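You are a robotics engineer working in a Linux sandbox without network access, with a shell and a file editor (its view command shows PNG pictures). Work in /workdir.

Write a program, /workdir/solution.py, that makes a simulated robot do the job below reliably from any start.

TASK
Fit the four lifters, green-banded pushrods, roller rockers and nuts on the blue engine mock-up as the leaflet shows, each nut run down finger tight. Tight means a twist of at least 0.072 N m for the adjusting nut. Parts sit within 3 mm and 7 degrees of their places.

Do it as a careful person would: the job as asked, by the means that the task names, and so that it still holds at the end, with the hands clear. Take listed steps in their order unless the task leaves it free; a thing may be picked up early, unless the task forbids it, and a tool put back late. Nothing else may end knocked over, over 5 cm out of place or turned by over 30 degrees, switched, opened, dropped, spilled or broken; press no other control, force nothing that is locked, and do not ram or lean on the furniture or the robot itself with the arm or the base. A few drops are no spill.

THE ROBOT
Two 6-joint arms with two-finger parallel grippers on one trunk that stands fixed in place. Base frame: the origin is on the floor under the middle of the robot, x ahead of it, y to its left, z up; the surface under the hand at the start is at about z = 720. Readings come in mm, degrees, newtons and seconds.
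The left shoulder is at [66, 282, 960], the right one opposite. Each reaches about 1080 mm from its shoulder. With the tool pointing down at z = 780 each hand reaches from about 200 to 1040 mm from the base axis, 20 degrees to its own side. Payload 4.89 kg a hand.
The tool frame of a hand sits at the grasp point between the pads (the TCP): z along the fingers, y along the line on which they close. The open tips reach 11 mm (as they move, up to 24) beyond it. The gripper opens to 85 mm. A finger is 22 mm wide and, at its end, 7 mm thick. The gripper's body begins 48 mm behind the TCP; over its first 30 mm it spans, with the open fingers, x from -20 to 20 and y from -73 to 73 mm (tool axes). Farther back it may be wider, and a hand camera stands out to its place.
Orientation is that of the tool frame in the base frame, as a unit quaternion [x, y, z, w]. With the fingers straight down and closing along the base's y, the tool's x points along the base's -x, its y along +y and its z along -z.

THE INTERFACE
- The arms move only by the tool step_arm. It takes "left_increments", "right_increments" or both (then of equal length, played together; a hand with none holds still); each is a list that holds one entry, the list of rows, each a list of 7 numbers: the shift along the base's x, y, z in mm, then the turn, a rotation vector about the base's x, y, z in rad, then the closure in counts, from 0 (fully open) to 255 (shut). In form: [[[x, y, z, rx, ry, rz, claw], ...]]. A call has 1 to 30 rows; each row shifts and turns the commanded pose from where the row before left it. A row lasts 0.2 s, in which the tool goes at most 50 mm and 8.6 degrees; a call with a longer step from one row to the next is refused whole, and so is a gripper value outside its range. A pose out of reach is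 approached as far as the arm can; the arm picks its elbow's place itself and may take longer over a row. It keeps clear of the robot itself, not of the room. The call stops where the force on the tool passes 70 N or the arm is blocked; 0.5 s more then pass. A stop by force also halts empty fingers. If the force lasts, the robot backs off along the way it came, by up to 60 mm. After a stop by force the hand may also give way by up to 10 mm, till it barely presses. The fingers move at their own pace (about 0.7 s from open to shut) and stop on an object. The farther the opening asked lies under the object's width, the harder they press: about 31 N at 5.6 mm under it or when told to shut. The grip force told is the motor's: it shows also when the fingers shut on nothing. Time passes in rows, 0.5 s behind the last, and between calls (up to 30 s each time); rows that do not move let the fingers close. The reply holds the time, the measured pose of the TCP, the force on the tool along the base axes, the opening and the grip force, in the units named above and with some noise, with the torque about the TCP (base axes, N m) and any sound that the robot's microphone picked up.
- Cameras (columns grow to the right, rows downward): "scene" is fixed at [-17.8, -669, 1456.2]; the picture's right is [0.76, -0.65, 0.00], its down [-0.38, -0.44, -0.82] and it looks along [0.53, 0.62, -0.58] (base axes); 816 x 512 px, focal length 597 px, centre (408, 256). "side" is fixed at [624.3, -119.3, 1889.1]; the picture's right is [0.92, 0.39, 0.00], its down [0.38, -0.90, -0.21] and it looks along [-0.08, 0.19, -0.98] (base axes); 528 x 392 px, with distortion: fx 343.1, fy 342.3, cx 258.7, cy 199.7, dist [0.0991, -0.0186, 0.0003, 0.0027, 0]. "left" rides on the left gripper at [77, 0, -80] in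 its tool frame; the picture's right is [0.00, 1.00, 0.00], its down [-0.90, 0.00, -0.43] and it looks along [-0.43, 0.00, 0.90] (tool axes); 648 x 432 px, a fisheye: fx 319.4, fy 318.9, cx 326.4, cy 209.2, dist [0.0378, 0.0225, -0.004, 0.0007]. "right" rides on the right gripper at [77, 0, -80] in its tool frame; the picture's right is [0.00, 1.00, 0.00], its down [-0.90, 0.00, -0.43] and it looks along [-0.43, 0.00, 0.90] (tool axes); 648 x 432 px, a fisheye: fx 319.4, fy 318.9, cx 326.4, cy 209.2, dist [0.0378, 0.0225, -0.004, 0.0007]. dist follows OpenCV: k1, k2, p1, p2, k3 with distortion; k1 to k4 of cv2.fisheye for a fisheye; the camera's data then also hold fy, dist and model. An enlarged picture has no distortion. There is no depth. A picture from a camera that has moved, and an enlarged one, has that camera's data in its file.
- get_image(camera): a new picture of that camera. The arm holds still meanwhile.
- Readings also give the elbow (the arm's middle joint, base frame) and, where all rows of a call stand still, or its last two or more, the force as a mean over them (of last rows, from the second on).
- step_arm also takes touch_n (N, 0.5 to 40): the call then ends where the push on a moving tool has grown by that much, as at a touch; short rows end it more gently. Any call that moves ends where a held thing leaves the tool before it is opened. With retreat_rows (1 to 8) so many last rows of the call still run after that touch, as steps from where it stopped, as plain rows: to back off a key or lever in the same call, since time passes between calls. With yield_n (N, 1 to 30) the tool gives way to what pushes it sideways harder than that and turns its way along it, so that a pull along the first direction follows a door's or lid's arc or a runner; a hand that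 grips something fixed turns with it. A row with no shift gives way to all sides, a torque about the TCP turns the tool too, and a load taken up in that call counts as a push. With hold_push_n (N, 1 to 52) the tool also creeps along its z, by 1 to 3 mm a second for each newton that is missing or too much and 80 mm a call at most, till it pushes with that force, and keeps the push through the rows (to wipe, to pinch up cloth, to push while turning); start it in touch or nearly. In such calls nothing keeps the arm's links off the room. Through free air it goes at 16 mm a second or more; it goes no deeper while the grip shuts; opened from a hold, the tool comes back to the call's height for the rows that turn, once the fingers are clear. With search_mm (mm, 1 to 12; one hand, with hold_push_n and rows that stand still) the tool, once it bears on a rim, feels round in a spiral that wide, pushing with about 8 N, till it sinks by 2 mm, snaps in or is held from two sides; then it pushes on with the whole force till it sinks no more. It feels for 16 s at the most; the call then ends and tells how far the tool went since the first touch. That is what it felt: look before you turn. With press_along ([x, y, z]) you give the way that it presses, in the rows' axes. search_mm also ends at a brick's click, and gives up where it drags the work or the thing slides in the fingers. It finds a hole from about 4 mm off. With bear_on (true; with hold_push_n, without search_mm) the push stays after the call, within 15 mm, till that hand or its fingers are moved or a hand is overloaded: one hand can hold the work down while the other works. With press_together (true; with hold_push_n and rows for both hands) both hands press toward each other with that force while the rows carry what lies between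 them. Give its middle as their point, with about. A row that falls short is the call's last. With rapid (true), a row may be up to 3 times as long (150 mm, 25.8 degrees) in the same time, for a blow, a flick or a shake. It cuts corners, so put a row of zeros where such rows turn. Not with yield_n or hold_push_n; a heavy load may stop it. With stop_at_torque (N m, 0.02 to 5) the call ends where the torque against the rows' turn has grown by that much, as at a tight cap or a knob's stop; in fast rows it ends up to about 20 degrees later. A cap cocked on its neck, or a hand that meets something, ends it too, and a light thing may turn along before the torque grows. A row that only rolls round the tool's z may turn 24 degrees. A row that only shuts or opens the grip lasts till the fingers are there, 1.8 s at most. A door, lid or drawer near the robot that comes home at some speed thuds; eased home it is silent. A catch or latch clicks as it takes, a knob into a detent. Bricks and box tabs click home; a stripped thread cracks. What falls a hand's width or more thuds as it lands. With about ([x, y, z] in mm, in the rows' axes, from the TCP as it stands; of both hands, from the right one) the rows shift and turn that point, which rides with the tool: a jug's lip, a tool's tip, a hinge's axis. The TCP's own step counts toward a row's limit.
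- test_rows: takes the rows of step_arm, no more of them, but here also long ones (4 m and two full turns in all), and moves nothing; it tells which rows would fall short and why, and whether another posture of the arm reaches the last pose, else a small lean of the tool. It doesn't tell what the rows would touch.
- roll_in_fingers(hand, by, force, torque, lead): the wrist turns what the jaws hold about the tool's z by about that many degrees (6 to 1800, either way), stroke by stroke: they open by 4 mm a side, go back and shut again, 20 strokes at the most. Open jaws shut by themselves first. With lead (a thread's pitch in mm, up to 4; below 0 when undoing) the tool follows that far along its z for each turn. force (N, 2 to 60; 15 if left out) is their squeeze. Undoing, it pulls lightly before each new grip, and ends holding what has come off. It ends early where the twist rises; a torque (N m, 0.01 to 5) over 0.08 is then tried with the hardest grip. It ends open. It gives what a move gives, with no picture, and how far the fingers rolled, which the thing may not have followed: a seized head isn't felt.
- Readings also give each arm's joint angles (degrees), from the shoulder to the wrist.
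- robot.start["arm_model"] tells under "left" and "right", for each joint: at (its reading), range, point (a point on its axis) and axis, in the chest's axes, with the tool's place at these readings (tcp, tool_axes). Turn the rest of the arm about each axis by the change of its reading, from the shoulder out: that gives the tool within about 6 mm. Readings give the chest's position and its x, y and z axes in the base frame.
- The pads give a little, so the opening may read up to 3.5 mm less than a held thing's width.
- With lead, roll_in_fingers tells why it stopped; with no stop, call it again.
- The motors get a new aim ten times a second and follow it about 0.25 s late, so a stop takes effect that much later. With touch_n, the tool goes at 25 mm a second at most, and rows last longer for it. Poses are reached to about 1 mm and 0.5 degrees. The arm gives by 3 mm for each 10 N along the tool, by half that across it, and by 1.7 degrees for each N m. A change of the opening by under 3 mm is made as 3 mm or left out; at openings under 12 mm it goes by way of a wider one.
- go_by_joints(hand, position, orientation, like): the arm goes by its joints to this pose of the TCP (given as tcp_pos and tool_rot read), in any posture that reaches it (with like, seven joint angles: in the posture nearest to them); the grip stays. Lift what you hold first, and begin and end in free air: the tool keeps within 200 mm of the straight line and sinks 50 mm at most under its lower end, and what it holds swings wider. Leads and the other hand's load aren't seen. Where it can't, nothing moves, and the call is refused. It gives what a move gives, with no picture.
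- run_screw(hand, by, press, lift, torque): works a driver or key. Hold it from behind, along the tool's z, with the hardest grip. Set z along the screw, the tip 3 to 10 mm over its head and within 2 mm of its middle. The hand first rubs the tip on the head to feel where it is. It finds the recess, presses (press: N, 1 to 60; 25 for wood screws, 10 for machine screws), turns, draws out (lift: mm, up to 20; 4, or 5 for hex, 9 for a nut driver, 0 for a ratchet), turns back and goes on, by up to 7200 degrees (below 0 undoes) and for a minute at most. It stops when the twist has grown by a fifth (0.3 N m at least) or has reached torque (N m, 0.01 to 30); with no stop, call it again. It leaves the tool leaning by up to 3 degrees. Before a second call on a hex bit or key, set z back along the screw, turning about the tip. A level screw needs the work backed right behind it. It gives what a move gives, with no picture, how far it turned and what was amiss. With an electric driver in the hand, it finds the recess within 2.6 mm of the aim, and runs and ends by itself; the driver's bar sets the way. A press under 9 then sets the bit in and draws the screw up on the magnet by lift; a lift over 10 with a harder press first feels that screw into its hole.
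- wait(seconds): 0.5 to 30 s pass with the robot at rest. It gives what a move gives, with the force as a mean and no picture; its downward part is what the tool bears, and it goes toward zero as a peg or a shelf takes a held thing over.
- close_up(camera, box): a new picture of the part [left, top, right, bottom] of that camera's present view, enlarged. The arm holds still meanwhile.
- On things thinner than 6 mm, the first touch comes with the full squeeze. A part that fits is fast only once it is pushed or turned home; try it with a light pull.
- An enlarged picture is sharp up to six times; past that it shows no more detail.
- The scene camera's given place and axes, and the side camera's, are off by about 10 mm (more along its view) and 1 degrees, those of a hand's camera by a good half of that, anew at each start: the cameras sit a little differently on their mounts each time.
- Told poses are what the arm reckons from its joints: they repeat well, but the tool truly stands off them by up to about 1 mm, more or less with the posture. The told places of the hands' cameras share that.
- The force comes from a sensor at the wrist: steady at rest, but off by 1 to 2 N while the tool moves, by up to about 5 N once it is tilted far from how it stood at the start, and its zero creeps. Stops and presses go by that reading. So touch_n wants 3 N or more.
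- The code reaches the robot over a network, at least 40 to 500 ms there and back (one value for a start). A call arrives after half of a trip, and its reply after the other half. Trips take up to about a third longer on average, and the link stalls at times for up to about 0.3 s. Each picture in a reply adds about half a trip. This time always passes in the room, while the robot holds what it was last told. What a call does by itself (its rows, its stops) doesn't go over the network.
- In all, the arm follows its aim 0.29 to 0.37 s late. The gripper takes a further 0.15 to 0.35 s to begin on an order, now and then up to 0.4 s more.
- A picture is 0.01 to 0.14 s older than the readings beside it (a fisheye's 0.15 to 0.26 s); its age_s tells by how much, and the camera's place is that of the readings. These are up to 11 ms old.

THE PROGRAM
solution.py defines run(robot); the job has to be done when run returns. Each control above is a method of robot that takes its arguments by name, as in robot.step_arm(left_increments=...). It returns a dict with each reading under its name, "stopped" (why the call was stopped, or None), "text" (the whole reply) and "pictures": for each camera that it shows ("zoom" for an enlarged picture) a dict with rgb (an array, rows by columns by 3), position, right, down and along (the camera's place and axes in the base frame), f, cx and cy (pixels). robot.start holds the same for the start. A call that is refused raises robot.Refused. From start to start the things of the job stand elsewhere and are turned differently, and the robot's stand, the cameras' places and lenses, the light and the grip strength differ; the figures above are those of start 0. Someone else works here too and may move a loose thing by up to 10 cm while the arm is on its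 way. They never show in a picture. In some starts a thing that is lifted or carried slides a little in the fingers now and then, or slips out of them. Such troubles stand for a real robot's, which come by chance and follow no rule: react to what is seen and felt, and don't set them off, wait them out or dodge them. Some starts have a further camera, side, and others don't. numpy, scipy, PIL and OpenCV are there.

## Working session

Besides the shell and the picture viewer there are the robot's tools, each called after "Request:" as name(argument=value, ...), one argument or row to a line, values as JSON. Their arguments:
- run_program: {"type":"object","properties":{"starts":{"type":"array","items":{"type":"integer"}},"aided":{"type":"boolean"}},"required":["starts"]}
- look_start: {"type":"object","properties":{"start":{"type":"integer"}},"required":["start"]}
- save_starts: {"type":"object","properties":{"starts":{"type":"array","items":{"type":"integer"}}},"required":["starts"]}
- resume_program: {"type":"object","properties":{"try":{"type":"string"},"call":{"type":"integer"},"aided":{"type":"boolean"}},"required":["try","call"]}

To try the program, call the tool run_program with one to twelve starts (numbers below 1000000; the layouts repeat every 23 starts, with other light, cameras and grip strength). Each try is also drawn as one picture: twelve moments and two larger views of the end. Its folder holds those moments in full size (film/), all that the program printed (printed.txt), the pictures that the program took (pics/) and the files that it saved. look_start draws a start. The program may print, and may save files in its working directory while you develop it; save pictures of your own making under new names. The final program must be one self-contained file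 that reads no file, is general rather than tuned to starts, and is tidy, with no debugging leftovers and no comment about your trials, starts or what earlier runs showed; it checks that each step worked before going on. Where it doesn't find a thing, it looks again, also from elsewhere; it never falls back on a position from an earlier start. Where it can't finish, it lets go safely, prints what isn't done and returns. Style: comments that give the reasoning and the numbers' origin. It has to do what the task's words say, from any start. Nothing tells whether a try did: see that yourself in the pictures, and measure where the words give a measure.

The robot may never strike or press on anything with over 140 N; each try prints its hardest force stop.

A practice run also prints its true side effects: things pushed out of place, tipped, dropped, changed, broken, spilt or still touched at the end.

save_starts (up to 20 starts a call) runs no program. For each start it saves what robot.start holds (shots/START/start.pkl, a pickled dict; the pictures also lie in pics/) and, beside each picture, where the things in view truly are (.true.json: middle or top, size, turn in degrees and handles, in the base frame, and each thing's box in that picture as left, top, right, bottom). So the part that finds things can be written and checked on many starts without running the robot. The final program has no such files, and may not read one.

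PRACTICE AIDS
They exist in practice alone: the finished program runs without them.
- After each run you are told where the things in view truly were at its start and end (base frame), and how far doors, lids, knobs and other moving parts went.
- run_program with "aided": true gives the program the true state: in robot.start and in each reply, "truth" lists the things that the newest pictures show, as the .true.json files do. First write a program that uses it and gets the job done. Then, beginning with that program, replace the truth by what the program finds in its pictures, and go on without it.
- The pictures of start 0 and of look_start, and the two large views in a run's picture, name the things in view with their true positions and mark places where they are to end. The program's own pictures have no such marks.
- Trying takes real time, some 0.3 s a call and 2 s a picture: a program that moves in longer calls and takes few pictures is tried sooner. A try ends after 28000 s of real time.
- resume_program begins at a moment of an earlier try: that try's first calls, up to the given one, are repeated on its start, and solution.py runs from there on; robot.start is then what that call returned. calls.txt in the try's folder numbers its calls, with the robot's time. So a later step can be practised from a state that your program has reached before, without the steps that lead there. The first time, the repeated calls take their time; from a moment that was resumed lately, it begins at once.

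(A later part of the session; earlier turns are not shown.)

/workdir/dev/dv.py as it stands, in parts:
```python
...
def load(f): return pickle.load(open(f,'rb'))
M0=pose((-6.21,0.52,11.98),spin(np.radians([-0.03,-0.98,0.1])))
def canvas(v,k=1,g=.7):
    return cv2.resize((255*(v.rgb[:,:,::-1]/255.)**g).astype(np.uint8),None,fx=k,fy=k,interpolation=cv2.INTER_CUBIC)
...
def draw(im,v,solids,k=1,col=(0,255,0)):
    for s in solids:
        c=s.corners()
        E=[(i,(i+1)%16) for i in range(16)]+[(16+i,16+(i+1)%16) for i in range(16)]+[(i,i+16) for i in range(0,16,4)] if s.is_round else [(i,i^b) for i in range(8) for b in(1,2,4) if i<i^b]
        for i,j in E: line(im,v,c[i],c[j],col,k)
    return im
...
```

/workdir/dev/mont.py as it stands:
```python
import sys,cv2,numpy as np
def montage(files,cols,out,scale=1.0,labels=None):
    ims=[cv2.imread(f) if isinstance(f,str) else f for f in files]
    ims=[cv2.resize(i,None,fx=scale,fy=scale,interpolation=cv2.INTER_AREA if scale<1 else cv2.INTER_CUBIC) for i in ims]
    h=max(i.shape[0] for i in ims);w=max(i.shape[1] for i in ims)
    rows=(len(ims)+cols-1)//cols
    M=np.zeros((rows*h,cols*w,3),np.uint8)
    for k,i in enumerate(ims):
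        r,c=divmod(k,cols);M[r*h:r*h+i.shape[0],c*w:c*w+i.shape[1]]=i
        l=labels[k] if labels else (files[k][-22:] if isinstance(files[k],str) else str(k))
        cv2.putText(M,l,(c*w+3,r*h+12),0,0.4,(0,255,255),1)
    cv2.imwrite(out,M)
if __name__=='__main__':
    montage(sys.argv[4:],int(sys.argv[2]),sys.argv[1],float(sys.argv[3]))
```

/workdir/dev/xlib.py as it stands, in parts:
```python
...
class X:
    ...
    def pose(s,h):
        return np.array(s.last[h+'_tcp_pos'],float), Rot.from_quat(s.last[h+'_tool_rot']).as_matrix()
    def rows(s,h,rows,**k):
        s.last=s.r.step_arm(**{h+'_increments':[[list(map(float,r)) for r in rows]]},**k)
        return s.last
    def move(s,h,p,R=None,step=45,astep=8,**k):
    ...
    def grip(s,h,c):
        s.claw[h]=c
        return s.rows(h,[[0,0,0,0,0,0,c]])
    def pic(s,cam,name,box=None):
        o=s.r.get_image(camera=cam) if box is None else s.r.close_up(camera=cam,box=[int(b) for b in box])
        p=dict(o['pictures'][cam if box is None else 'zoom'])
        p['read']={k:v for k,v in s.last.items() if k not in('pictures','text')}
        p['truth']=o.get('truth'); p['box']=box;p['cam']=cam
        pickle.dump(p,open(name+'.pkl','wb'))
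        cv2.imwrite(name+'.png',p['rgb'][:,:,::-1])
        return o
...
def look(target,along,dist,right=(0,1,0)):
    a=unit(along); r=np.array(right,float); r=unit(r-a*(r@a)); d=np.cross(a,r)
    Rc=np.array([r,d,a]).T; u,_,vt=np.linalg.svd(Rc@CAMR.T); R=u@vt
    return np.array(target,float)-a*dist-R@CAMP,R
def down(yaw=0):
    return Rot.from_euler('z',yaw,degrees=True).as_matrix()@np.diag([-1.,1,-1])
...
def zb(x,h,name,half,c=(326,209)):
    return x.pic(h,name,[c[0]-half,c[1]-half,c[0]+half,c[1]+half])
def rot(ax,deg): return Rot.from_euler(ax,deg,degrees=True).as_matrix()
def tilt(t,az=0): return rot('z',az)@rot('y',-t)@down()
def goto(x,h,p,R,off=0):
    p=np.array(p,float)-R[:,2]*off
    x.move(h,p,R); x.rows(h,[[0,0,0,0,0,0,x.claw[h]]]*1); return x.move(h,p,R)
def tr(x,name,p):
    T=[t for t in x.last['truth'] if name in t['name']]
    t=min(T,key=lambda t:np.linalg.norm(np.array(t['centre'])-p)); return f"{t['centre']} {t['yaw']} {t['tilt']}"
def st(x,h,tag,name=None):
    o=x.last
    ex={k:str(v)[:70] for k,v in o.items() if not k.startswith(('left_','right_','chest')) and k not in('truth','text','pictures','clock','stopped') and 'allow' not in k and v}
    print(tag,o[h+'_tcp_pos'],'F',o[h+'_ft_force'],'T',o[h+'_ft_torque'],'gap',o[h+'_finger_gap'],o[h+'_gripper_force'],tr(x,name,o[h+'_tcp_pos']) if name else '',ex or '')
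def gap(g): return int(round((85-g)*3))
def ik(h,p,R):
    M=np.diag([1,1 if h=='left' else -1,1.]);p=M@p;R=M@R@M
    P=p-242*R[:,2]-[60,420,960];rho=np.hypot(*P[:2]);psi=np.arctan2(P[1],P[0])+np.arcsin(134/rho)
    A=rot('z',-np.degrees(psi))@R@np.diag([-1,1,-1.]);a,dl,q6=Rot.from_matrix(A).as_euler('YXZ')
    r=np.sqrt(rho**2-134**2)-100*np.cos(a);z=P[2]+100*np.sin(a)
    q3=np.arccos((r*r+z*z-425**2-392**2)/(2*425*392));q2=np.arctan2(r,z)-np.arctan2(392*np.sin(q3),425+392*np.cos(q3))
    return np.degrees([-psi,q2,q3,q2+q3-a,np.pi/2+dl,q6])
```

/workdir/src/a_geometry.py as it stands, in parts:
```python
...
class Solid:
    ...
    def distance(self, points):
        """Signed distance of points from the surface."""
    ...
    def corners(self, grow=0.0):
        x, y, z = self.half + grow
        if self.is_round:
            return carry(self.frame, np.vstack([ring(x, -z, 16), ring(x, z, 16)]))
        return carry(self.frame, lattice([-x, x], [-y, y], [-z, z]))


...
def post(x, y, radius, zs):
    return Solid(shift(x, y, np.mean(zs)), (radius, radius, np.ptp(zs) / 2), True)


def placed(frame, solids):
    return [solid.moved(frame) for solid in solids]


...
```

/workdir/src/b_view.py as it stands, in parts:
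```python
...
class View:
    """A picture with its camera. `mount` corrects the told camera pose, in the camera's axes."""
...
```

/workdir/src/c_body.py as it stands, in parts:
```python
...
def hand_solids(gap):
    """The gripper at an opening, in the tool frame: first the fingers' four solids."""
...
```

View /workdir/tmp/m.png

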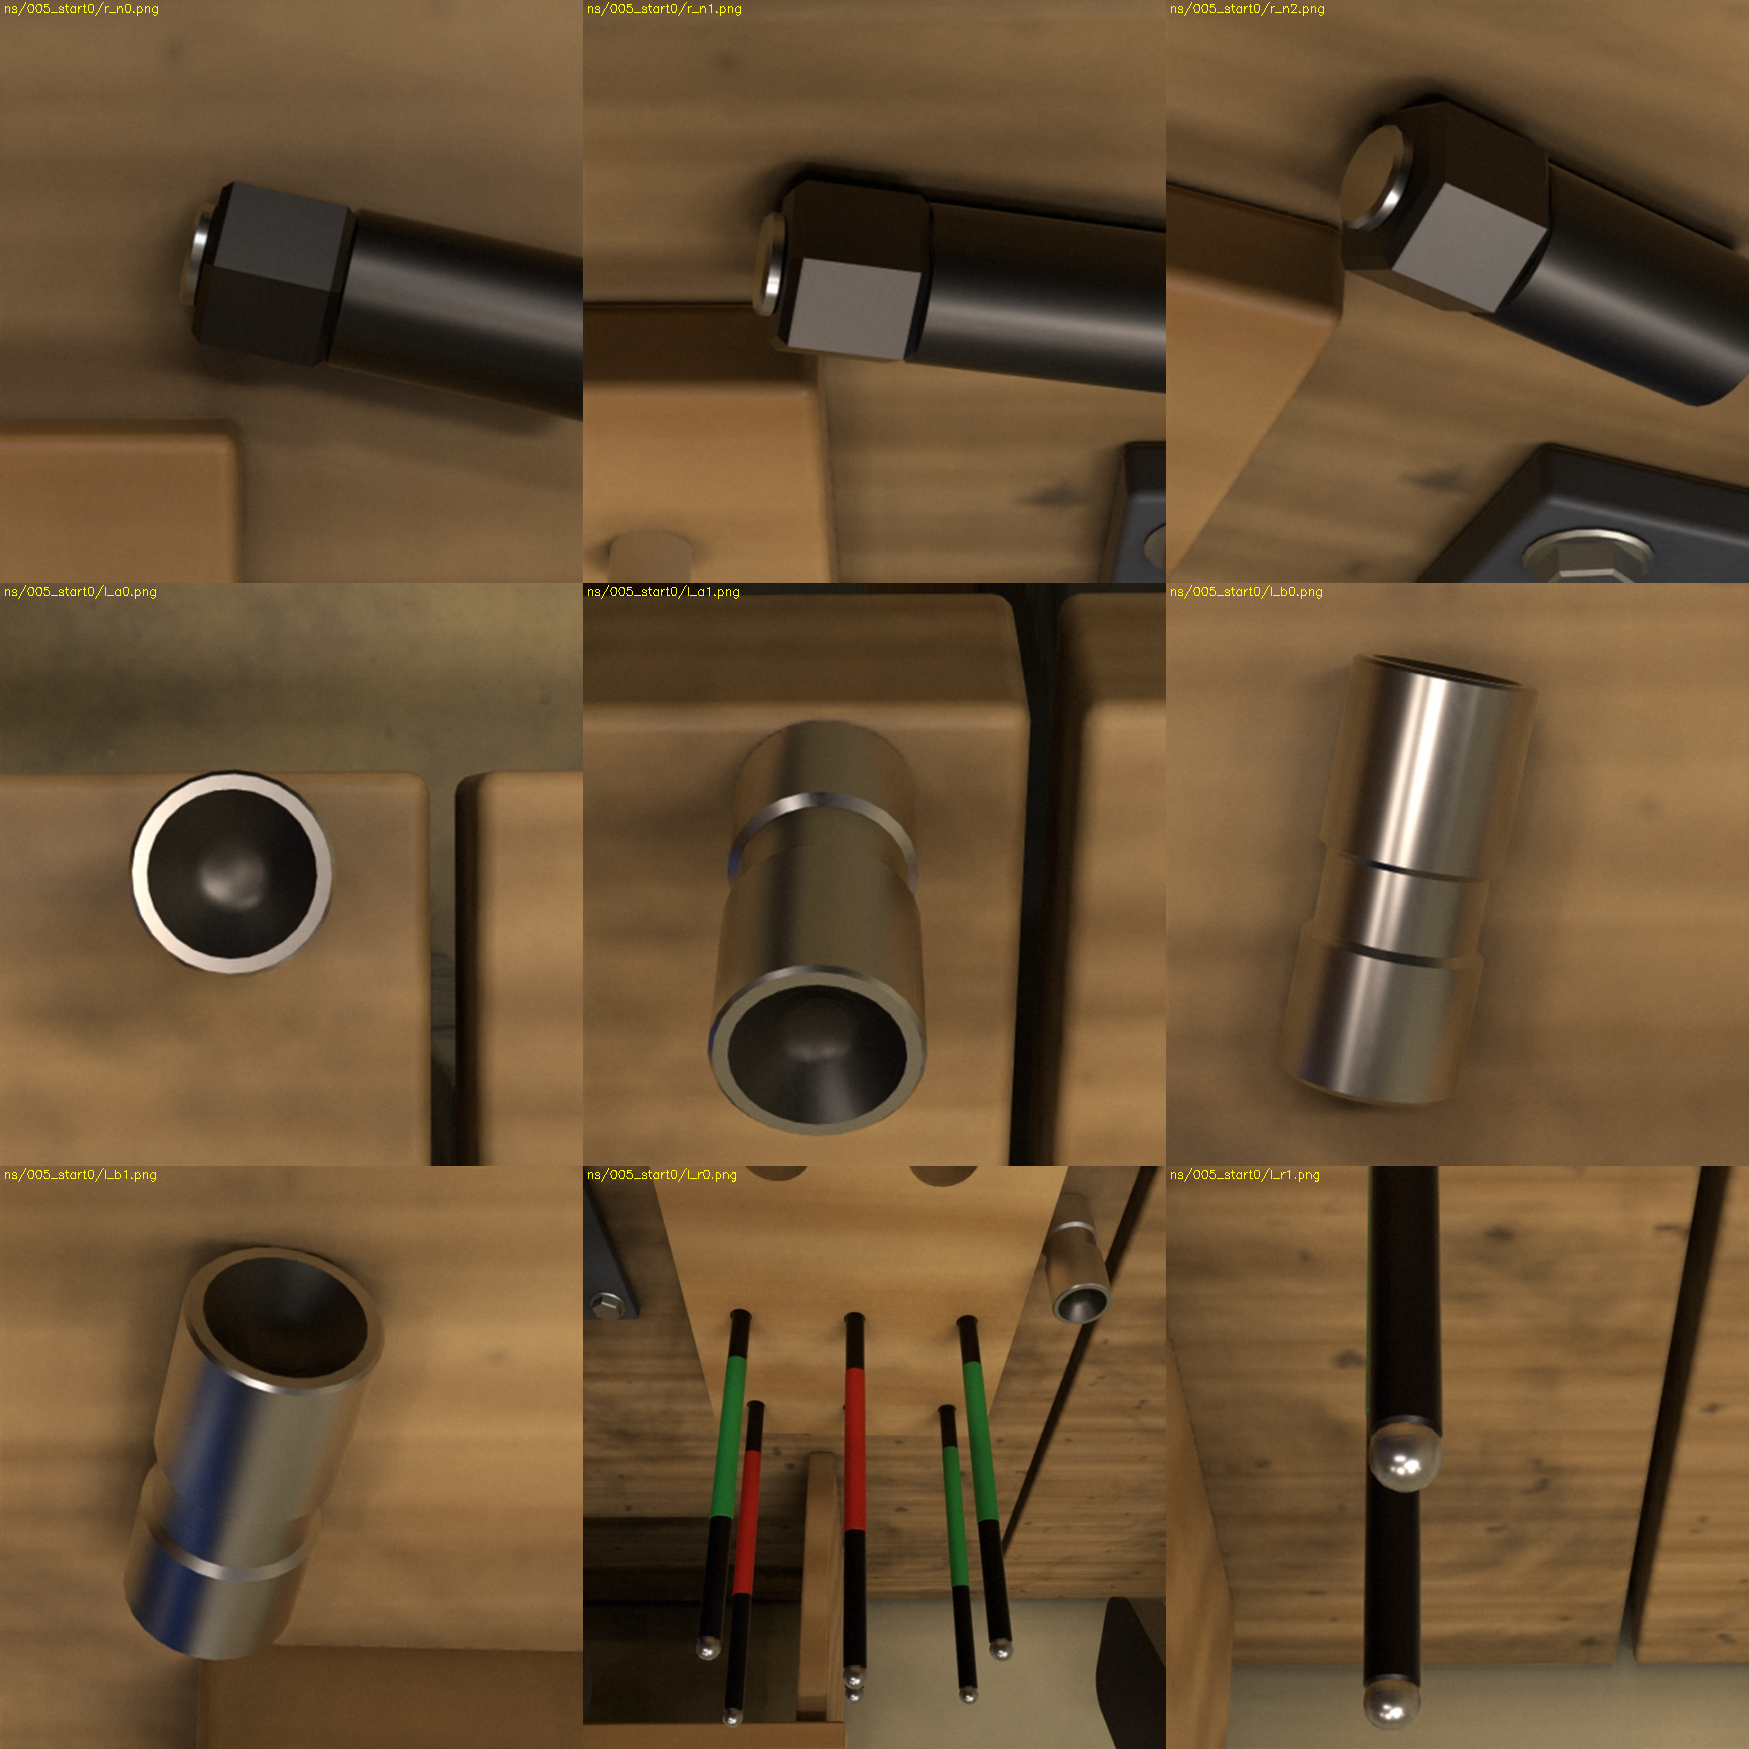

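```bash
cd /workdir; cat > dev/e6.py <<'E'
def run(robot):
    x=X(robot);h='right'
    x.move('left',[450,330,1100],down(-80))
    x.move('left',*look([518,96,985],[0,-1,-.25],300,(1,0,0)));x.grip('left',0)
    x.claw[h]=gap(36)
    x.move(h,[560,-350,1100],down())
    goto(x,h,[560,-350,760],down())
    x.rows(h,[[0,0,-1,0,0,0,x.claw[h]]]*25,touch_n=4);st(x,h,'bench')
    x.move(h,[560,-350,800],down())
    R=tilt(15,15)
    O=np.array([486.9,-374.2,735.5]);D=18
    goto(x,h,O+[0,0,60],R,D);zb(x,h,'rk_pre',90)
    p,_=x.pose(h);x.move(h,p-[0,0,60],R,step=5,touch_n=5);st(x,h,'down','rocker')
    p,Rm=x.pose(h);Rr=rot('z',195)@rot('y',45);off=Rr.T@(p-O);R=Rr.T@Rm
    x.grip(h,255);st(x,h,'grip','rocker')
    x.move(h,p+[0,0,100]);st(x,h,'up','rocker');zb(x,h,'rk_own',130,(326,270))
    x.move(h,[480,-200,1080]);x.move(h,[480,-100,1080],down(90))
    for dx,dy in ((0,2),(-2,0),(0,0)):
        if dy==2: goto(x,h,off+[518+dx,96+dy,1050],R)
        goto(x,h,off+[518+dx,96+dy,1016],R);st(x,h,f'above {dx} {dy}','rocker')
        if (dx,dy)==(0,0): zb(x,h,'rk_above',130,(326,270));zb(x,'left','rk_side',70)
        x.rows(h,[[0,0,-2,0,0,0,255]]*25,touch_n=5);st(x,h,'  touch','rocker')
        p,_=x.pose(h)
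        if (dx,dy)!=(0,0):x.move(h,[p[0],p[1],1030],R)
    zb(x,'left','rk_side2',70);print(tr(x,'green',p),p-off)
    if (p-off)[2]>976: x.rows(h,[[0,0,0,0,0,0,255]]*5,hold_push_n=6,search_mm=4,press_along=[0,0,-1]);st(x,h,'  search','rocker')
    p,_=x.pose(h);print(p-off)
    x.grip(h,gap(31));st(x,h,'open','rocker')
    p,_=x.pose(h);x.move(h,p-70*R[:,2]);st(x,h,'back','rocker');print(tr(x,'green',p))
    zb(x,'left','rk_side3',50);zb(x,h,'rk_done',90)
    x.move(h,[480,-100,1080],down(90));x.move(h,[600,-340,1000],down(46))
    a=np.array([np.cos(np.radians(-134)),np.sin(np.radians(-134)),0]);N=np.array([650,-342,728.])
    R=tilt(45,46);tip=N+a*(13-7.8)+[0,0,2.5];x.claw[h]=gap(30)
    goto(x,h,tip+[0,0,40],R,21.3);zb(x,h,'n_pre',90)
    p,_=x.pose(h);x.move(h,p-[0,0,40],R,step=5,touch_n=5);st(x,h,'ndown','nut')
    p,Rm=x.pose(h);Rr=rot('z',46)@rot('y',-90);Rr=Rr@rot('z',0);off=Rr.T@(p-N);R=Rr.T@Rm
    Q=rot('z',180+30);off=Q@off;R=Q@R;print(R,ik(h,off+[518,96,1020],R))
    x.grip(h,255);st(x,h,'ngrip','nut')
    x.move(h,p+[0,0,200]);st(x,h,'up','nut');zb(x,h,'n_own',130,(326,270))
    x.move(h,[500,-200,1090],down(120))
    goto(x,h,off+[518,96,1080],R);goto(x,h,off+[518,96,1030],R);st(x,h,'nabove','nut');zb(x,h,'n_above',130,(326,270));zb(x,'left','n_side',70)
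    x.rows(h,[[0,0,-1.5,0,0,0,255]]*25,touch_n=4);st(x,h,'  touch','nut');zb(x,'left','n_side2',70)
E
cat dev/xlib.py dev/e6.py > solution.py
python - <<'E'
exec(open('/workdir/dev/xlib.py').read())
R=tilt(15,15);print(ik('right',np.array([487,-374,750.]),R));Rr=rot('z',195)@rot('y',45);print(Rr.T@R,ik('right',np.array([510,96,990.]),Rr.T@R))
print(ik('right',np.array([480,-100,1080.]),down(90)))
R=tilt(45,46);print(ik('right',np.array([640,-350,745.]),R));Rr=rot('z',46)@rot('y',-90);R=rot('z',210)@Rr.T@R;print(R,ik('right',np.array([510,96,1040.]),R))
E
```

```text
[-16.7  24.3 145.4 182.6  82.2 -30.8]
[[ 0.9 -0.   0.5]
 [-0.  -1.   0. ]
 [ 0.5 -0.  -0.9]] [  44.8   22.5   96.7  141.4  110.6 -139.3]
[ 22.6   3.2  96.   99.2  90.  -67.4]
[-23.3  43.1 128.1 190.7  48.6 -61.9]
[[ 0.6  0.5  0.6]
 [ 0.4 -0.9  0.4]
 [ 0.7  0.  -0.7]] [  40.2   16.1  109.4  170.    97.2 -172.8]
```

```bash
cd /workdir; sed -i 's/180+30/170/' dev/e6.py; cat dev/xlib.py dev/e6.py > solution.py
```

```text
(no output)
```

Request:
resume_program(
  try="008_start0",
  call=99,
  aided=true,
)

```text
start 0: the program ran to its end; ended at 233 s after 64 calls; force stops 0; side effects: none; picture: runs/010_start0/film.png
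truly, at the start (base frame, mm): solid lifter middle [396.0, 212.0, 731.0], turned -102.0 degrees; green-banded pushrod middle [620.0, 316.0, 809.0], turned -93.0 degrees; roller rocker middle [611.0, -148.0, 741.0], turned 92.0 degrees; solid lifter middle [362.0, 354.0, 745.0], turned 62.0 degrees; green-banded pushrod middle [615.0, 220.0, 809.0], turned -93.0 degrees; roller rocker middle [480.0, -376.0, 739.0], turned 15.0 degrees; solid lifter middle [586.0, 353.0, 745.0], turned 37.0 degrees; green-banded pushrod middle [685.0, 313.0, 809.0], turned -93.0 degrees; roller rocker middle [706.0, -55.0, 739.0], turned 163.0 degrees; solid lifter middle [439.0, 310.0, 745.0], turned -71.0 degrees; green-banded pushrod middle [682.0, 265.0, 809.0], turned -93.0 degrees; roller rocker middle [713.0, -161.0, 739.0], turned 137.0 degrees; adjusting nut middle [382.0, -144.0, 728.0], turned -13.0 degrees; adjusting nut middle [697.0, -304.0, 728.0], turned -57.0 degrees; adjusting nut middle [416.0, -310.0, 740.0], turned -107.0 degrees; adjusting nut middle [650.0, -342.0, 728.0], turned -44.0 degrees
truly, at the end (base frame, mm): solid lifter middle [396.0, 212.0, 731.0], turned -102.0 degrees; green-banded pushrod middle [480.0, 96.0, 894.0], turned -93.0 degrees; roller rocker middle [611.0, -148.0, 741.0], turned 92.0 degrees; solid lifter middle [362.0, 354.0, 745.0], turned 62.0 degrees; green-banded pushrod middle [616.0, 221.0, 809.0], turned -93.0 degrees; roller rocker middle [520.0, 96.0, 981.0], turned -180.0 degrees; solid lifter middle [586.0, 353.0, 745.0], turned 37.0 degrees; green-banded pushrod middle [685.0, 314.0, 809.0], turned -93.0 degrees; roller rocker middle [706.0, -55.0, 739.0], turned 163.0 degrees; solid lifter middle [465.0, 96.0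, 791.0], turned -123.0 degrees; green-banded pushrod middle [681.0, 266.0, 809.0], turned -93.0 degrees; roller rocker middle [713.0, -161.0, 739.0], turned 137.0 degrees; adjusting nut middle [382.0, -144.0, 728.0], turned -13.0 degrees; adjusting nut middle [697.0, -304.0, 728.0], turned -57.0 degrees; adjusting nut middle [416.0, -310.0, 740.0], turned -107.0 degrees; adjusting nut middle [650.0, -342.0, 728.0], turned -44.0 degrees
pped in row 12 (right hand)': 'the force on the tool changed by as much as was asked; the commanded p'}
grip [482.3, -375.5, 763.0] F [0.5, 0.3, -0.2] T [-0.04, -0.04, -0.01] gap 26.0 30.3 [480.0, -376.0, 739.0] 15.0 45 
up [481.3, -375.2, 862.5] F [-0.4, 0.1, -1.3] T [-0.02, -0.06, -0.01] gap 26.0 30.4 [479.0, -376.0, 839.0] 15.0 45 
above 0 2 [501.9, 98.2, 1038.6] F [-0.9, 0.1, -2.6] T [-0.04, -0.22, 0.01] gap 26.0 30.5 [520.0, 98.0, 1023.0] -180.0 0 
  touch [502.1, 98.2, 1022.5] F [-2.0, -1.5, -0.9] T [-0.11, -0.18, -0.05] gap 26.0 30.3 [520.0, 98.0, 1007.0] -180.0 0 {'stopped in row 11 (right hand)': 'the force on the tool changed by as much as was asked; the commanded p'}
above -2 0 [499.4, 96.8, 1039.2] F [-0.5, 0.3, -3.0] T [-0.04, -0.2, -0.03] gap 26.0 31.0 [518.0, 96.0, 1023.0] -179.0 0 
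  touch [500.2, 96.7, 1021.8] F [1.0, -0.6, -1.8] T [-0.01, -0.17, -0.01] gap 26.0 30.9 [519.0, 96.0, 1006.0] -179.0 0 {'stopped in row 12 (right hand)': 'the force on the tool changed by as much as was asked; the commanded p'}
above 0 0 [502.4, 95.3, 1038.4] F [-1.3, 0.0, -2.4] T [-0.02, -0.25, -0.01] gap 26.0 30.8 [520.0, 95.0, 1023.0] -179.0 1 
  touch [501.9, 96.0, 996.4] F [-1.0, -0.5, -0.8] T [0.05, -0.23, 0.06] gap 26.0 30.9 [520.0, 96.0, 981.0] -180.0 0 {'stopped in row 24 (right hand)': 'the force on the tool changed by as much as was asked; the commanded p'}
[480.0, 96.0, 894.0] -93.0 11 [517.9  95.9 973.6]
[517.9  95.9 973.6]
open [502.0, 96.0, 996.4] F [-1.0, 0.1, -1.2] T [-0.03, -0.27, -0.01] gap 31.2 0.1 [520.0, 96.0, 981.0] -180.0 0 
back [467.3, 95.2, 1057.6] F [-0.7, 0.4, -1.2] T [-0.05, -0.23, -0.03] gap 31.2 0.1 [520.0, 96.0, 981.0] -180.0 0 
[480.0, 96.0, 894.0] -93.0 11
ndown [636.0, -356.3, 780.5] F [0.9, 0.1, 0.7] T [-0.12, 0.09, 0.12] gap 31.2 0.2 [650.0, -342.0, 728.0] -44.0 90 {'stopped in row 3 (right hand)': 'the force on the tool changed by as much as was asked; the commanded p'}
[[ 0.7 -0.2  0.7]
 [-0.1 -1.  -0.1]
 [ 0.7 -0.  -0.7]] [  53.9   20.8   97.7  142.8  129.2 -125.1]
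ngrip [636.0, -356.3, 780.4] F [0.5, 1.4, 0.0] T [-0.17, 0.02, 0.0] gap 0.0 22.6 [650.0, -342.0, 728.0] -44.0 90 
up [635.9, -356.9, 980.1] F [0.5, 0.9, -0.2] T [-0.12, 0.03, 0.04] gap 0.0 22.6 [650.0, -342.0, 728.0] -44.0 90 
nabove [466.1, 104.9, 1049.2] F [-1.9, -0.4, -1.7] T [0.0, -0.44, 0.07] gap 0.0 23.4 [382.0, -144.0, 728.0] -13.0 90 
  touch [465.8, 105.0, 1012.4] F [-2.1, -0.1, -1.6] T [-0.02, -0.45, 0.03] gap 0.0 22.3 [382.0, -144.0, 728.0] -13.0 90
```

```bash
cd /workdir; head -3 runs/010_start0/printed.txt; python dev/mont.py tmp/m.png 4 0.75 runs/010_start0/{rk_pre,rk_own,rk_above,rk_side,rk_side2,rk_side3,rk_done,n_pre,n_own,n_above,n_side,n_side2}.png; cat runs/010_start0/calls.txt | tail -66 | tr '\n' ';'
```

```text
bench [560.4, -349.1, 743.3] F [0.8, 0.5, -0.2] T [-0.06, 0.13, 0.02] gap 36.4 0.0  {'stopped in row 20 (right hand)': 'the force on the tool changed by as much as was asked; the commanded p'}
down [482.3, -375.5, 762.9] F [-0.2, 0.1, -0.2] T [-0.02, -0.06, -0.01] gap 36.4 0.2 [480.0, -376.0, 739.0] 15.0 45 {'stopped in row 12 (right hand)': 'the force on the tool changed by as much as was asked; the commanded p'}
grip [482.3, -375.5, 763.0] F [0.5, 0.3, -0.2] T [-0.04, -0.04, -0.01] gap 26.0 30.3 [480.0, -376.0, 739.0] 15.0 45 
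98 126.2 s close_up;99 128.6 s step_arm;100 131.4 s step_arm;101 133.6 s step_arm;102 134.7 s step_arm;103 137.7 s step_arm;104 140.2 s step_arm;105 141.4 s step_arm;106 142.4 s step_arm;107 147.2 s step_arm;108 148.4 s step_arm;109 149.9 s step_arm;110 150.9 s step_arm;111 152.0 s step_arm;112 152.2 s close_up;113 155.6 s step_arm;114 157.0 s step_arm;115 158.5 s step_arm;116 158.7 s close_up;117 161.1 s step_arm;118 164.0 s step_arm;119 167.3 s step_arm;120 168.3 s step_arm;121 169.4 s step_arm;122 170.4 s step_arm;123 171.5 s step_arm;124 172.5 s step_arm;125 175.4 s step_arm;126 176.5 s step_arm;127 177.5 s step_arm;128 178.5 s step_arm;129 179.6 s step_arm;130 182.8 s step_arm;131 183.8 s step_arm;132 184.9 s step_arm;133 185.9 s step_arm;134 187.0 s step_arm;135 187.3 s close_up;136 187.7 s close_up;137 193.5 s step_arm;138 193.7 s close_up;139 195.3 s step_arm;140 196.6 s step_arm;141 196.8 s close_up;142 197.2 s close_up;143 200.7 s step_arm;144 203.0 s step_arm;145 205.1 s step_arm;146 206.1 s step_arm;147 207.1 s step_arm;148 207.4 s close_up;149 208.9 s step_arm;150 210.6 s step_arm;151 212.4 s step_arm;152 212.7 s close_up;153 215.9 s step_arm;154 219.4 s step_arm;155 221.2 s step_arm;156 222.3 s step_arm;157 223.5 s step_arm;158 224.6 s step_arm;159 225.6 s step_arm;160 225.9 s close_up;161 226.3 s close_up;162 232.3 s step_arm;163 232.5 s close_up;
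```

View /workdir/tmp/m.png

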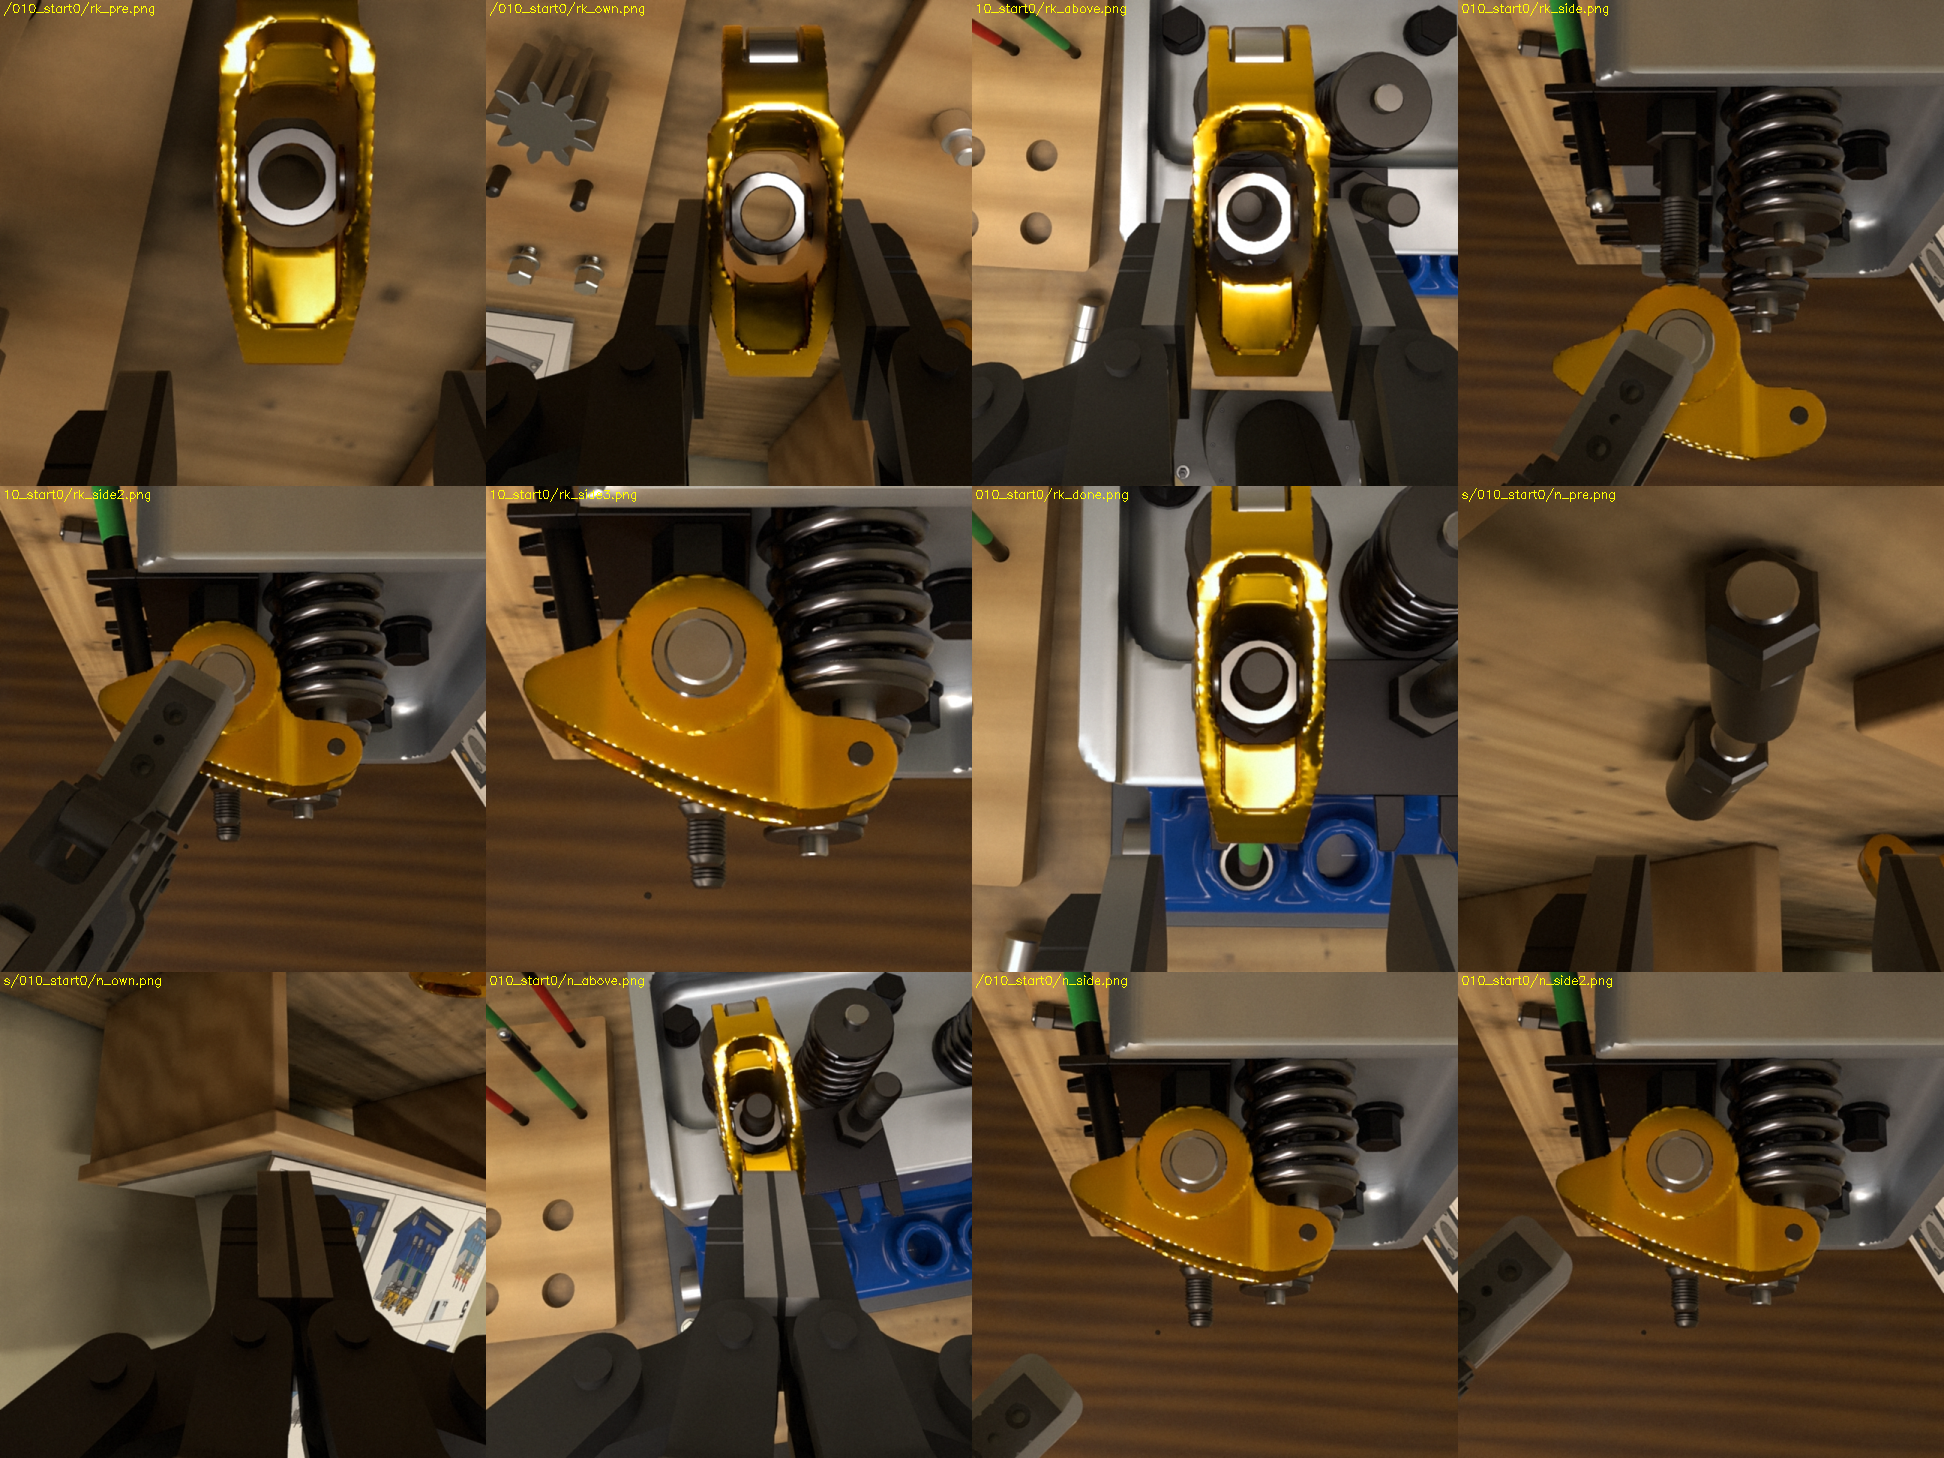

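View /workdir/runs/010_start0/film.png

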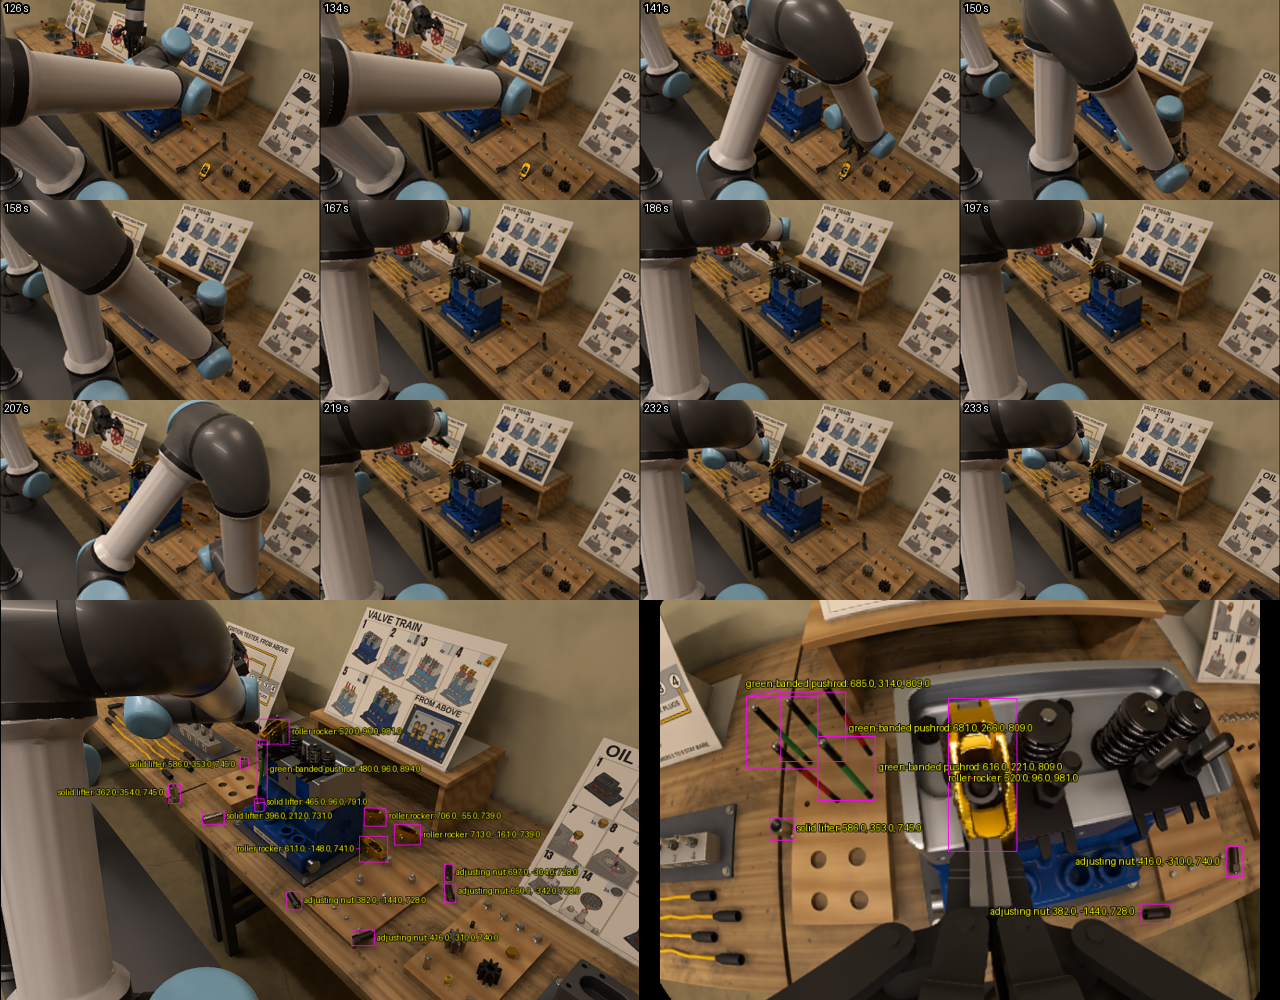

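```bash
cd /workdir; cat > dev/e7.py <<'E'
def run(robot):
    x=X(robot);h='right'
    a=np.array([np.cos(np.radians(-134)),np.sin(np.radians(-134)),0]);N=np.array([650,-342,728.])
    R=tilt(45,46);tip=N+a*(13-7.8)+[0,0,1];x.claw[h]=gap(30)
    for i in range(4):
        o=x.move(h,tip-23.5*R[:,2],R,step=4,touch_n=5);st(x,h,'ndown','nut')
        if not o['stopped']: break
    else:
        x.pic('scene','sc',[450,300,750,500]);x.pic('side','sd');return
    p,Rm=x.pose(h);Rr=rot('z',46)@rot('y',-90);Rr=Rr@rot('z',0);off=Rr.T@(p-N);R=Rr.T@Rm
    Q=rot('z',170);off=Q@off;R=Q@R
    x.grip(h,255);st(x,h,'ngrip','nut')
    x.move(h,p+[0,0,200]);st(x,h,'up','nut');zb(x,h,'n_own',130,(326,270))
    x.move(h,[500,-200,1090],down(120))
    goto(x,h,off+[518,96,1080],R);goto(x,h,off+[518,96,1030],R);st(x,h,'nabove','nut');zb(x,h,'n_above',130,(326,270));zb(x,'left','n_side',70)
    x.rows(h,[[0,0,-1.5,0,0,0,255]]*25,touch_n=4);st(x,h,'  touch','nut');zb(x,'left','n_side2',70)
    x.rows(h,[[0,0,0,0,0,0,255]]*5,hold_push_n=5,press_along=[0,0,-1]);st(x,h,'  push','nut')
    x.grip(h,gap(26));st(x,h,'open','nut')
    p,_=x.pose(h);x.move(h,p-50*R[:,2]);st(x,h,'back','nut');zb(x,'left','n_side3',70)
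    z=[t for t in x.last['truth'] if 'nut' in t['name'] and t['centre'][2]>900][0]['centre'][2]
    R=down(45);goto(x,h,[518,96,1090],R);goto(x,h,[518,96,z+7],R,24);zb(x,h,'n_re',130,(326,270))
    for i in range(4):
        x.last=o=robot.roll_in_fingers(hand=h,by=1800,force=15,torque=.12,lead=1.06);st(x,h,'roll %s'%o['clock'],'nut');print([l for l in o['text'].split('\n') if not l.startswith(('left_','right_','chest','truth'))])
        if o['stopped']: break
    zb(x,'left','n_side4',70);st(x,h,'end','rocker')
E
cat dev/xlib.py dev/e7.py > solution.py
```

```text
(no output)
```

Request:
resume_program(
  try="010_start0",
  call=147,
  aided=true,
)

```text
start 0: the program ran to its end; ended at 213 s after 6 calls; force stops 0; side effects: op drive is still touched; picture: runs/011_start0/film.png
truly, at the start (base frame, mm): solid lifter middle [396.0, 212.0, 731.0], turned -102.0 degrees; green-banded pushrod middle [620.0, 316.0, 809.0], turned -93.0 degrees; roller rocker middle [611.0, -148.0, 741.0], turned 92.0 degrees; solid lifter middle [362.0, 354.0, 745.0], turned 62.0 degrees; green-banded pushrod middle [615.0, 220.0, 809.0], turned -93.0 degrees; roller rocker middle [480.0, -376.0, 739.0], turned 15.0 degrees; solid lifter middle [586.0, 353.0, 745.0], turned 37.0 degrees; green-banded pushrod middle [685.0, 313.0, 809.0], turned -93.0 degrees; roller rocker middle [706.0, -55.0, 739.0], turned 163.0 degrees; solid lifter middle [439.0, 310.0, 745.0], turned -71.0 degrees; green-banded pushrod middle [682.0, 265.0, 809.0], turned -93.0 degrees; roller rocker middle [713.0, -161.0, 739.0], turned 137.0 degrees; adjusting nut middle [382.0, -144.0, 728.0], turned -13.0 degrees; adjusting nut middle [697.0, -304.0, 728.0], turned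 -57.0 degrees; adjusting nut middle [416.0, -310.0, 740.0], turned -107.0 degrees; adjusting nut middle [650.0, -342.0, 728.0], turned -44.0 degrees
truly, at the end (base frame, mm): solid lifter middle [396.0, 212.0, 731.0], turned -102.0 degrees; green-banded pushrod middle [480.0, 96.0, 894.0], turned -93.0 degrees; roller rocker middle [611.0, -148.0, 741.0], turned 92.0 degrees; solid lifter middle [362.0, 354.0, 745.0], turned 62.0 degrees; green-banded pushrod middle [616.0, 221.0, 809.0], turned -93.0 degrees; roller rocker middle [520.0, 96.0, 981.0], turned -180.0 degrees; solid lifter middle [586.0, 353.0, 745.0], turned 37.0 degrees; green-banded pushrod middle [685.0, 314.0, 809.0], turned -93.0 degrees; roller rocker middle [706.0, -55.0, 739.0], turned 163.0 degrees; solid lifter middle [465.0, 96.0, 791.0], turned -123.0 degrees; green-banded pushrod middle [681.0, 266.0, 809.0], turned -93.0 degrees; roller rocker middle [713.0, -161.0, 739.0], turned 137.0 degrees; adjusting nut middle [382.0, -144.0, 728.0], turned -13.0 degrees; adjusting nut middle [697.0, -304.0, 728.0], turned -57.0 degrees; adjusting nut middle [416.0, -310.0, 740.0], turned -107.0 degrees; adjusting nut middle [650.0, -342.0, 728.0], turned -44.0 degrees
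ndown [635.9, -357.0, 780.7] F [0.7, 0.9, 0.4] T [-0.15, 0.07, 0.05] gap 31.2 0.0 [650.0, -342.0, 728.0] -44.0 90 {'stopped in row 3 (right hand)': 'the force on the tool changed by as much as was asked; the commanded p'}
ndown [636.6, -357.6, 779.9] F [0.7, 1.4, 1.0] T [-0.26, 0.08, 0.02] gap 31.2 0.1 [650.0, -342.0, 728.0] -44.0 90 {'stopped in row 2 (right hand)': 'the force on the tool changed by as much as was asked; the commanded p'}
ndown [636.3, -357.4, 780.0] F [0.8, 1.7, 0.5] T [-0.23, 0.07, -0.01] gap 31.2 0.2 [650.0, -342.0, 728.0] -44.0 90 {'stopped in row 2 (right hand)': 'the force on the tool changed by as much as was asked; the commanded p'}
ndown [636.4, -357.7, 780.3] F [0.4, 0.4, 0.1] T [-0.1, 0.0, 0.06] gap 31.2 0.1 [650.0, -342.0, 728.0] -44.0 90 {'stopped in row 2 (right hand)': 'the force on the tool changed by as much as was asked; the commanded p'}
```

```bash
cd /workdir; cat runs/011_start0/printed.txt | cut -c1-700
```

```text
ndown [635.9, -357.0, 780.7] F [0.7, 0.9, 0.4] T [-0.15, 0.07, 0.05] gap 31.2 0.0 [650.0, -342.0, 728.0] -44.0 90 {'stopped in row 3 (right hand)': 'the force on the tool changed by as much as was asked; the commanded p'}
ndown [636.6, -357.6, 779.9] F [0.7, 1.4, 1.0] T [-0.26, 0.08, 0.02] gap 31.2 0.1 [650.0, -342.0, 728.0] -44.0 90 {'stopped in row 2 (right hand)': 'the force on the tool changed by as much as was asked; the commanded p'}
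ndown [636.3, -357.4, 780.0] F [0.8, 1.7, 0.5] T [-0.23, 0.07, -0.01] gap 31.2 0.2 [650.0, -342.0, 728.0] -44.0 90 {'stopped in row 2 (right hand)': 'the force on the tool changed by as much as was asked; the commanded p'}
ndown [636.4, -357.7, 780.3] F [0.4, 0.4, 0.1] T [-0.1, 0.0, 0.06] gap 31.2 0.1 [650.0, -342.0, 728.0] -44.0 90 {'stopped in row 2 (right hand)': 'the force on the tool changed by as much as was asked; the commanded p'}
```

```bash
cd /workdir; cat > tmp/t.py <<'E'
exec(open('dev/dv.py').read())
p=load('runs/011_start0/sc.pkl');r=p['read']
T=pose(r['right_tcp_pos'],Rotation.from_quat(r['right_tool_rot']).as_matrix())
H=placed(T,hand_solids(31))
S=[post(525,-440,20,(738,778)),post(462,-430,6,(738,764)),box((430,690),(-545,-400),(720,738))]
for h in H: print([h.distance(s.corners()).min().round(1) for s in S], h.corners()[h.corners()[:,2].argmin()])
ims=[]
for f in ['runs/005_start0/r_sz00.pkl','runs/005_start0/r_sz01.pkl','runs/005_start0/r_sz03.pkl','runs/005_start0/r_sz04.pkl']:
    v=View(load(f),M0); ims.append(draw(canvas(v),v,S))
v=View(p);ims.append(draw(canvas(v),v,H))
v=View(load('runs/010_start0/rk_own.pkl'),M0);ims.append(draw(canvas(v),v,S))
montage(ims,3,'tmp/m.png')
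E
python tmp/t.py
```

```text
[np.float64(97.1), np.float64(157.6), np.float64(85.6)] [ 625.12 -337.04  757.43]
[np.float64(103.5), np.float64(173.7), np.float64(49.4)] [ 652.54 -363.34  757.52]
[np.float64(98.1), np.float64(157.1), np.float64(93.3)] [ 619.21 -335.23  764.5 ]
[np.float64(106.4), np.float64(177.9), np.float64(48.0)] [ 654.93 -369.5   764.62]
[np.float64(86.1), np.float64(142.8), np.float64(98.7)] [ 592.83 -346.05  782.29]
[np.float64(93.0), np.float64(164.8), np.float64(59.9)] [ 632.52 -384.13  782.42]
[np.float64(73.5), np.float64(128.3), np.float64(93.2)] [ 576.65 -347.16  787.27]
[np.float64(76.7), np.float64(146.0), np.float64(66.2)] [ 613.02 -382.05  787.4 ]
[np.float64(65.4), np.float64(111.5), np.float64(100.2)] [ 560.47 -341.19  794.2 ]
[np.float64(68.4), np.float64(133.3), np.float64(73.7)] [ 608.24 -387.01  794.36]
[np.float64(51.4), np.float64(110.5), np.float64(138.9)] [ 568.44 -428.39  823.95]
[np.float64(114.5), np.float64(169.0), np.float64(139.5)] [ 595.68 -370.96  861.06]
[np.float64(-7.3), np.float64(62.0), np.float64(115.1)] [ 534.53 -439.39  767.5 ]
```

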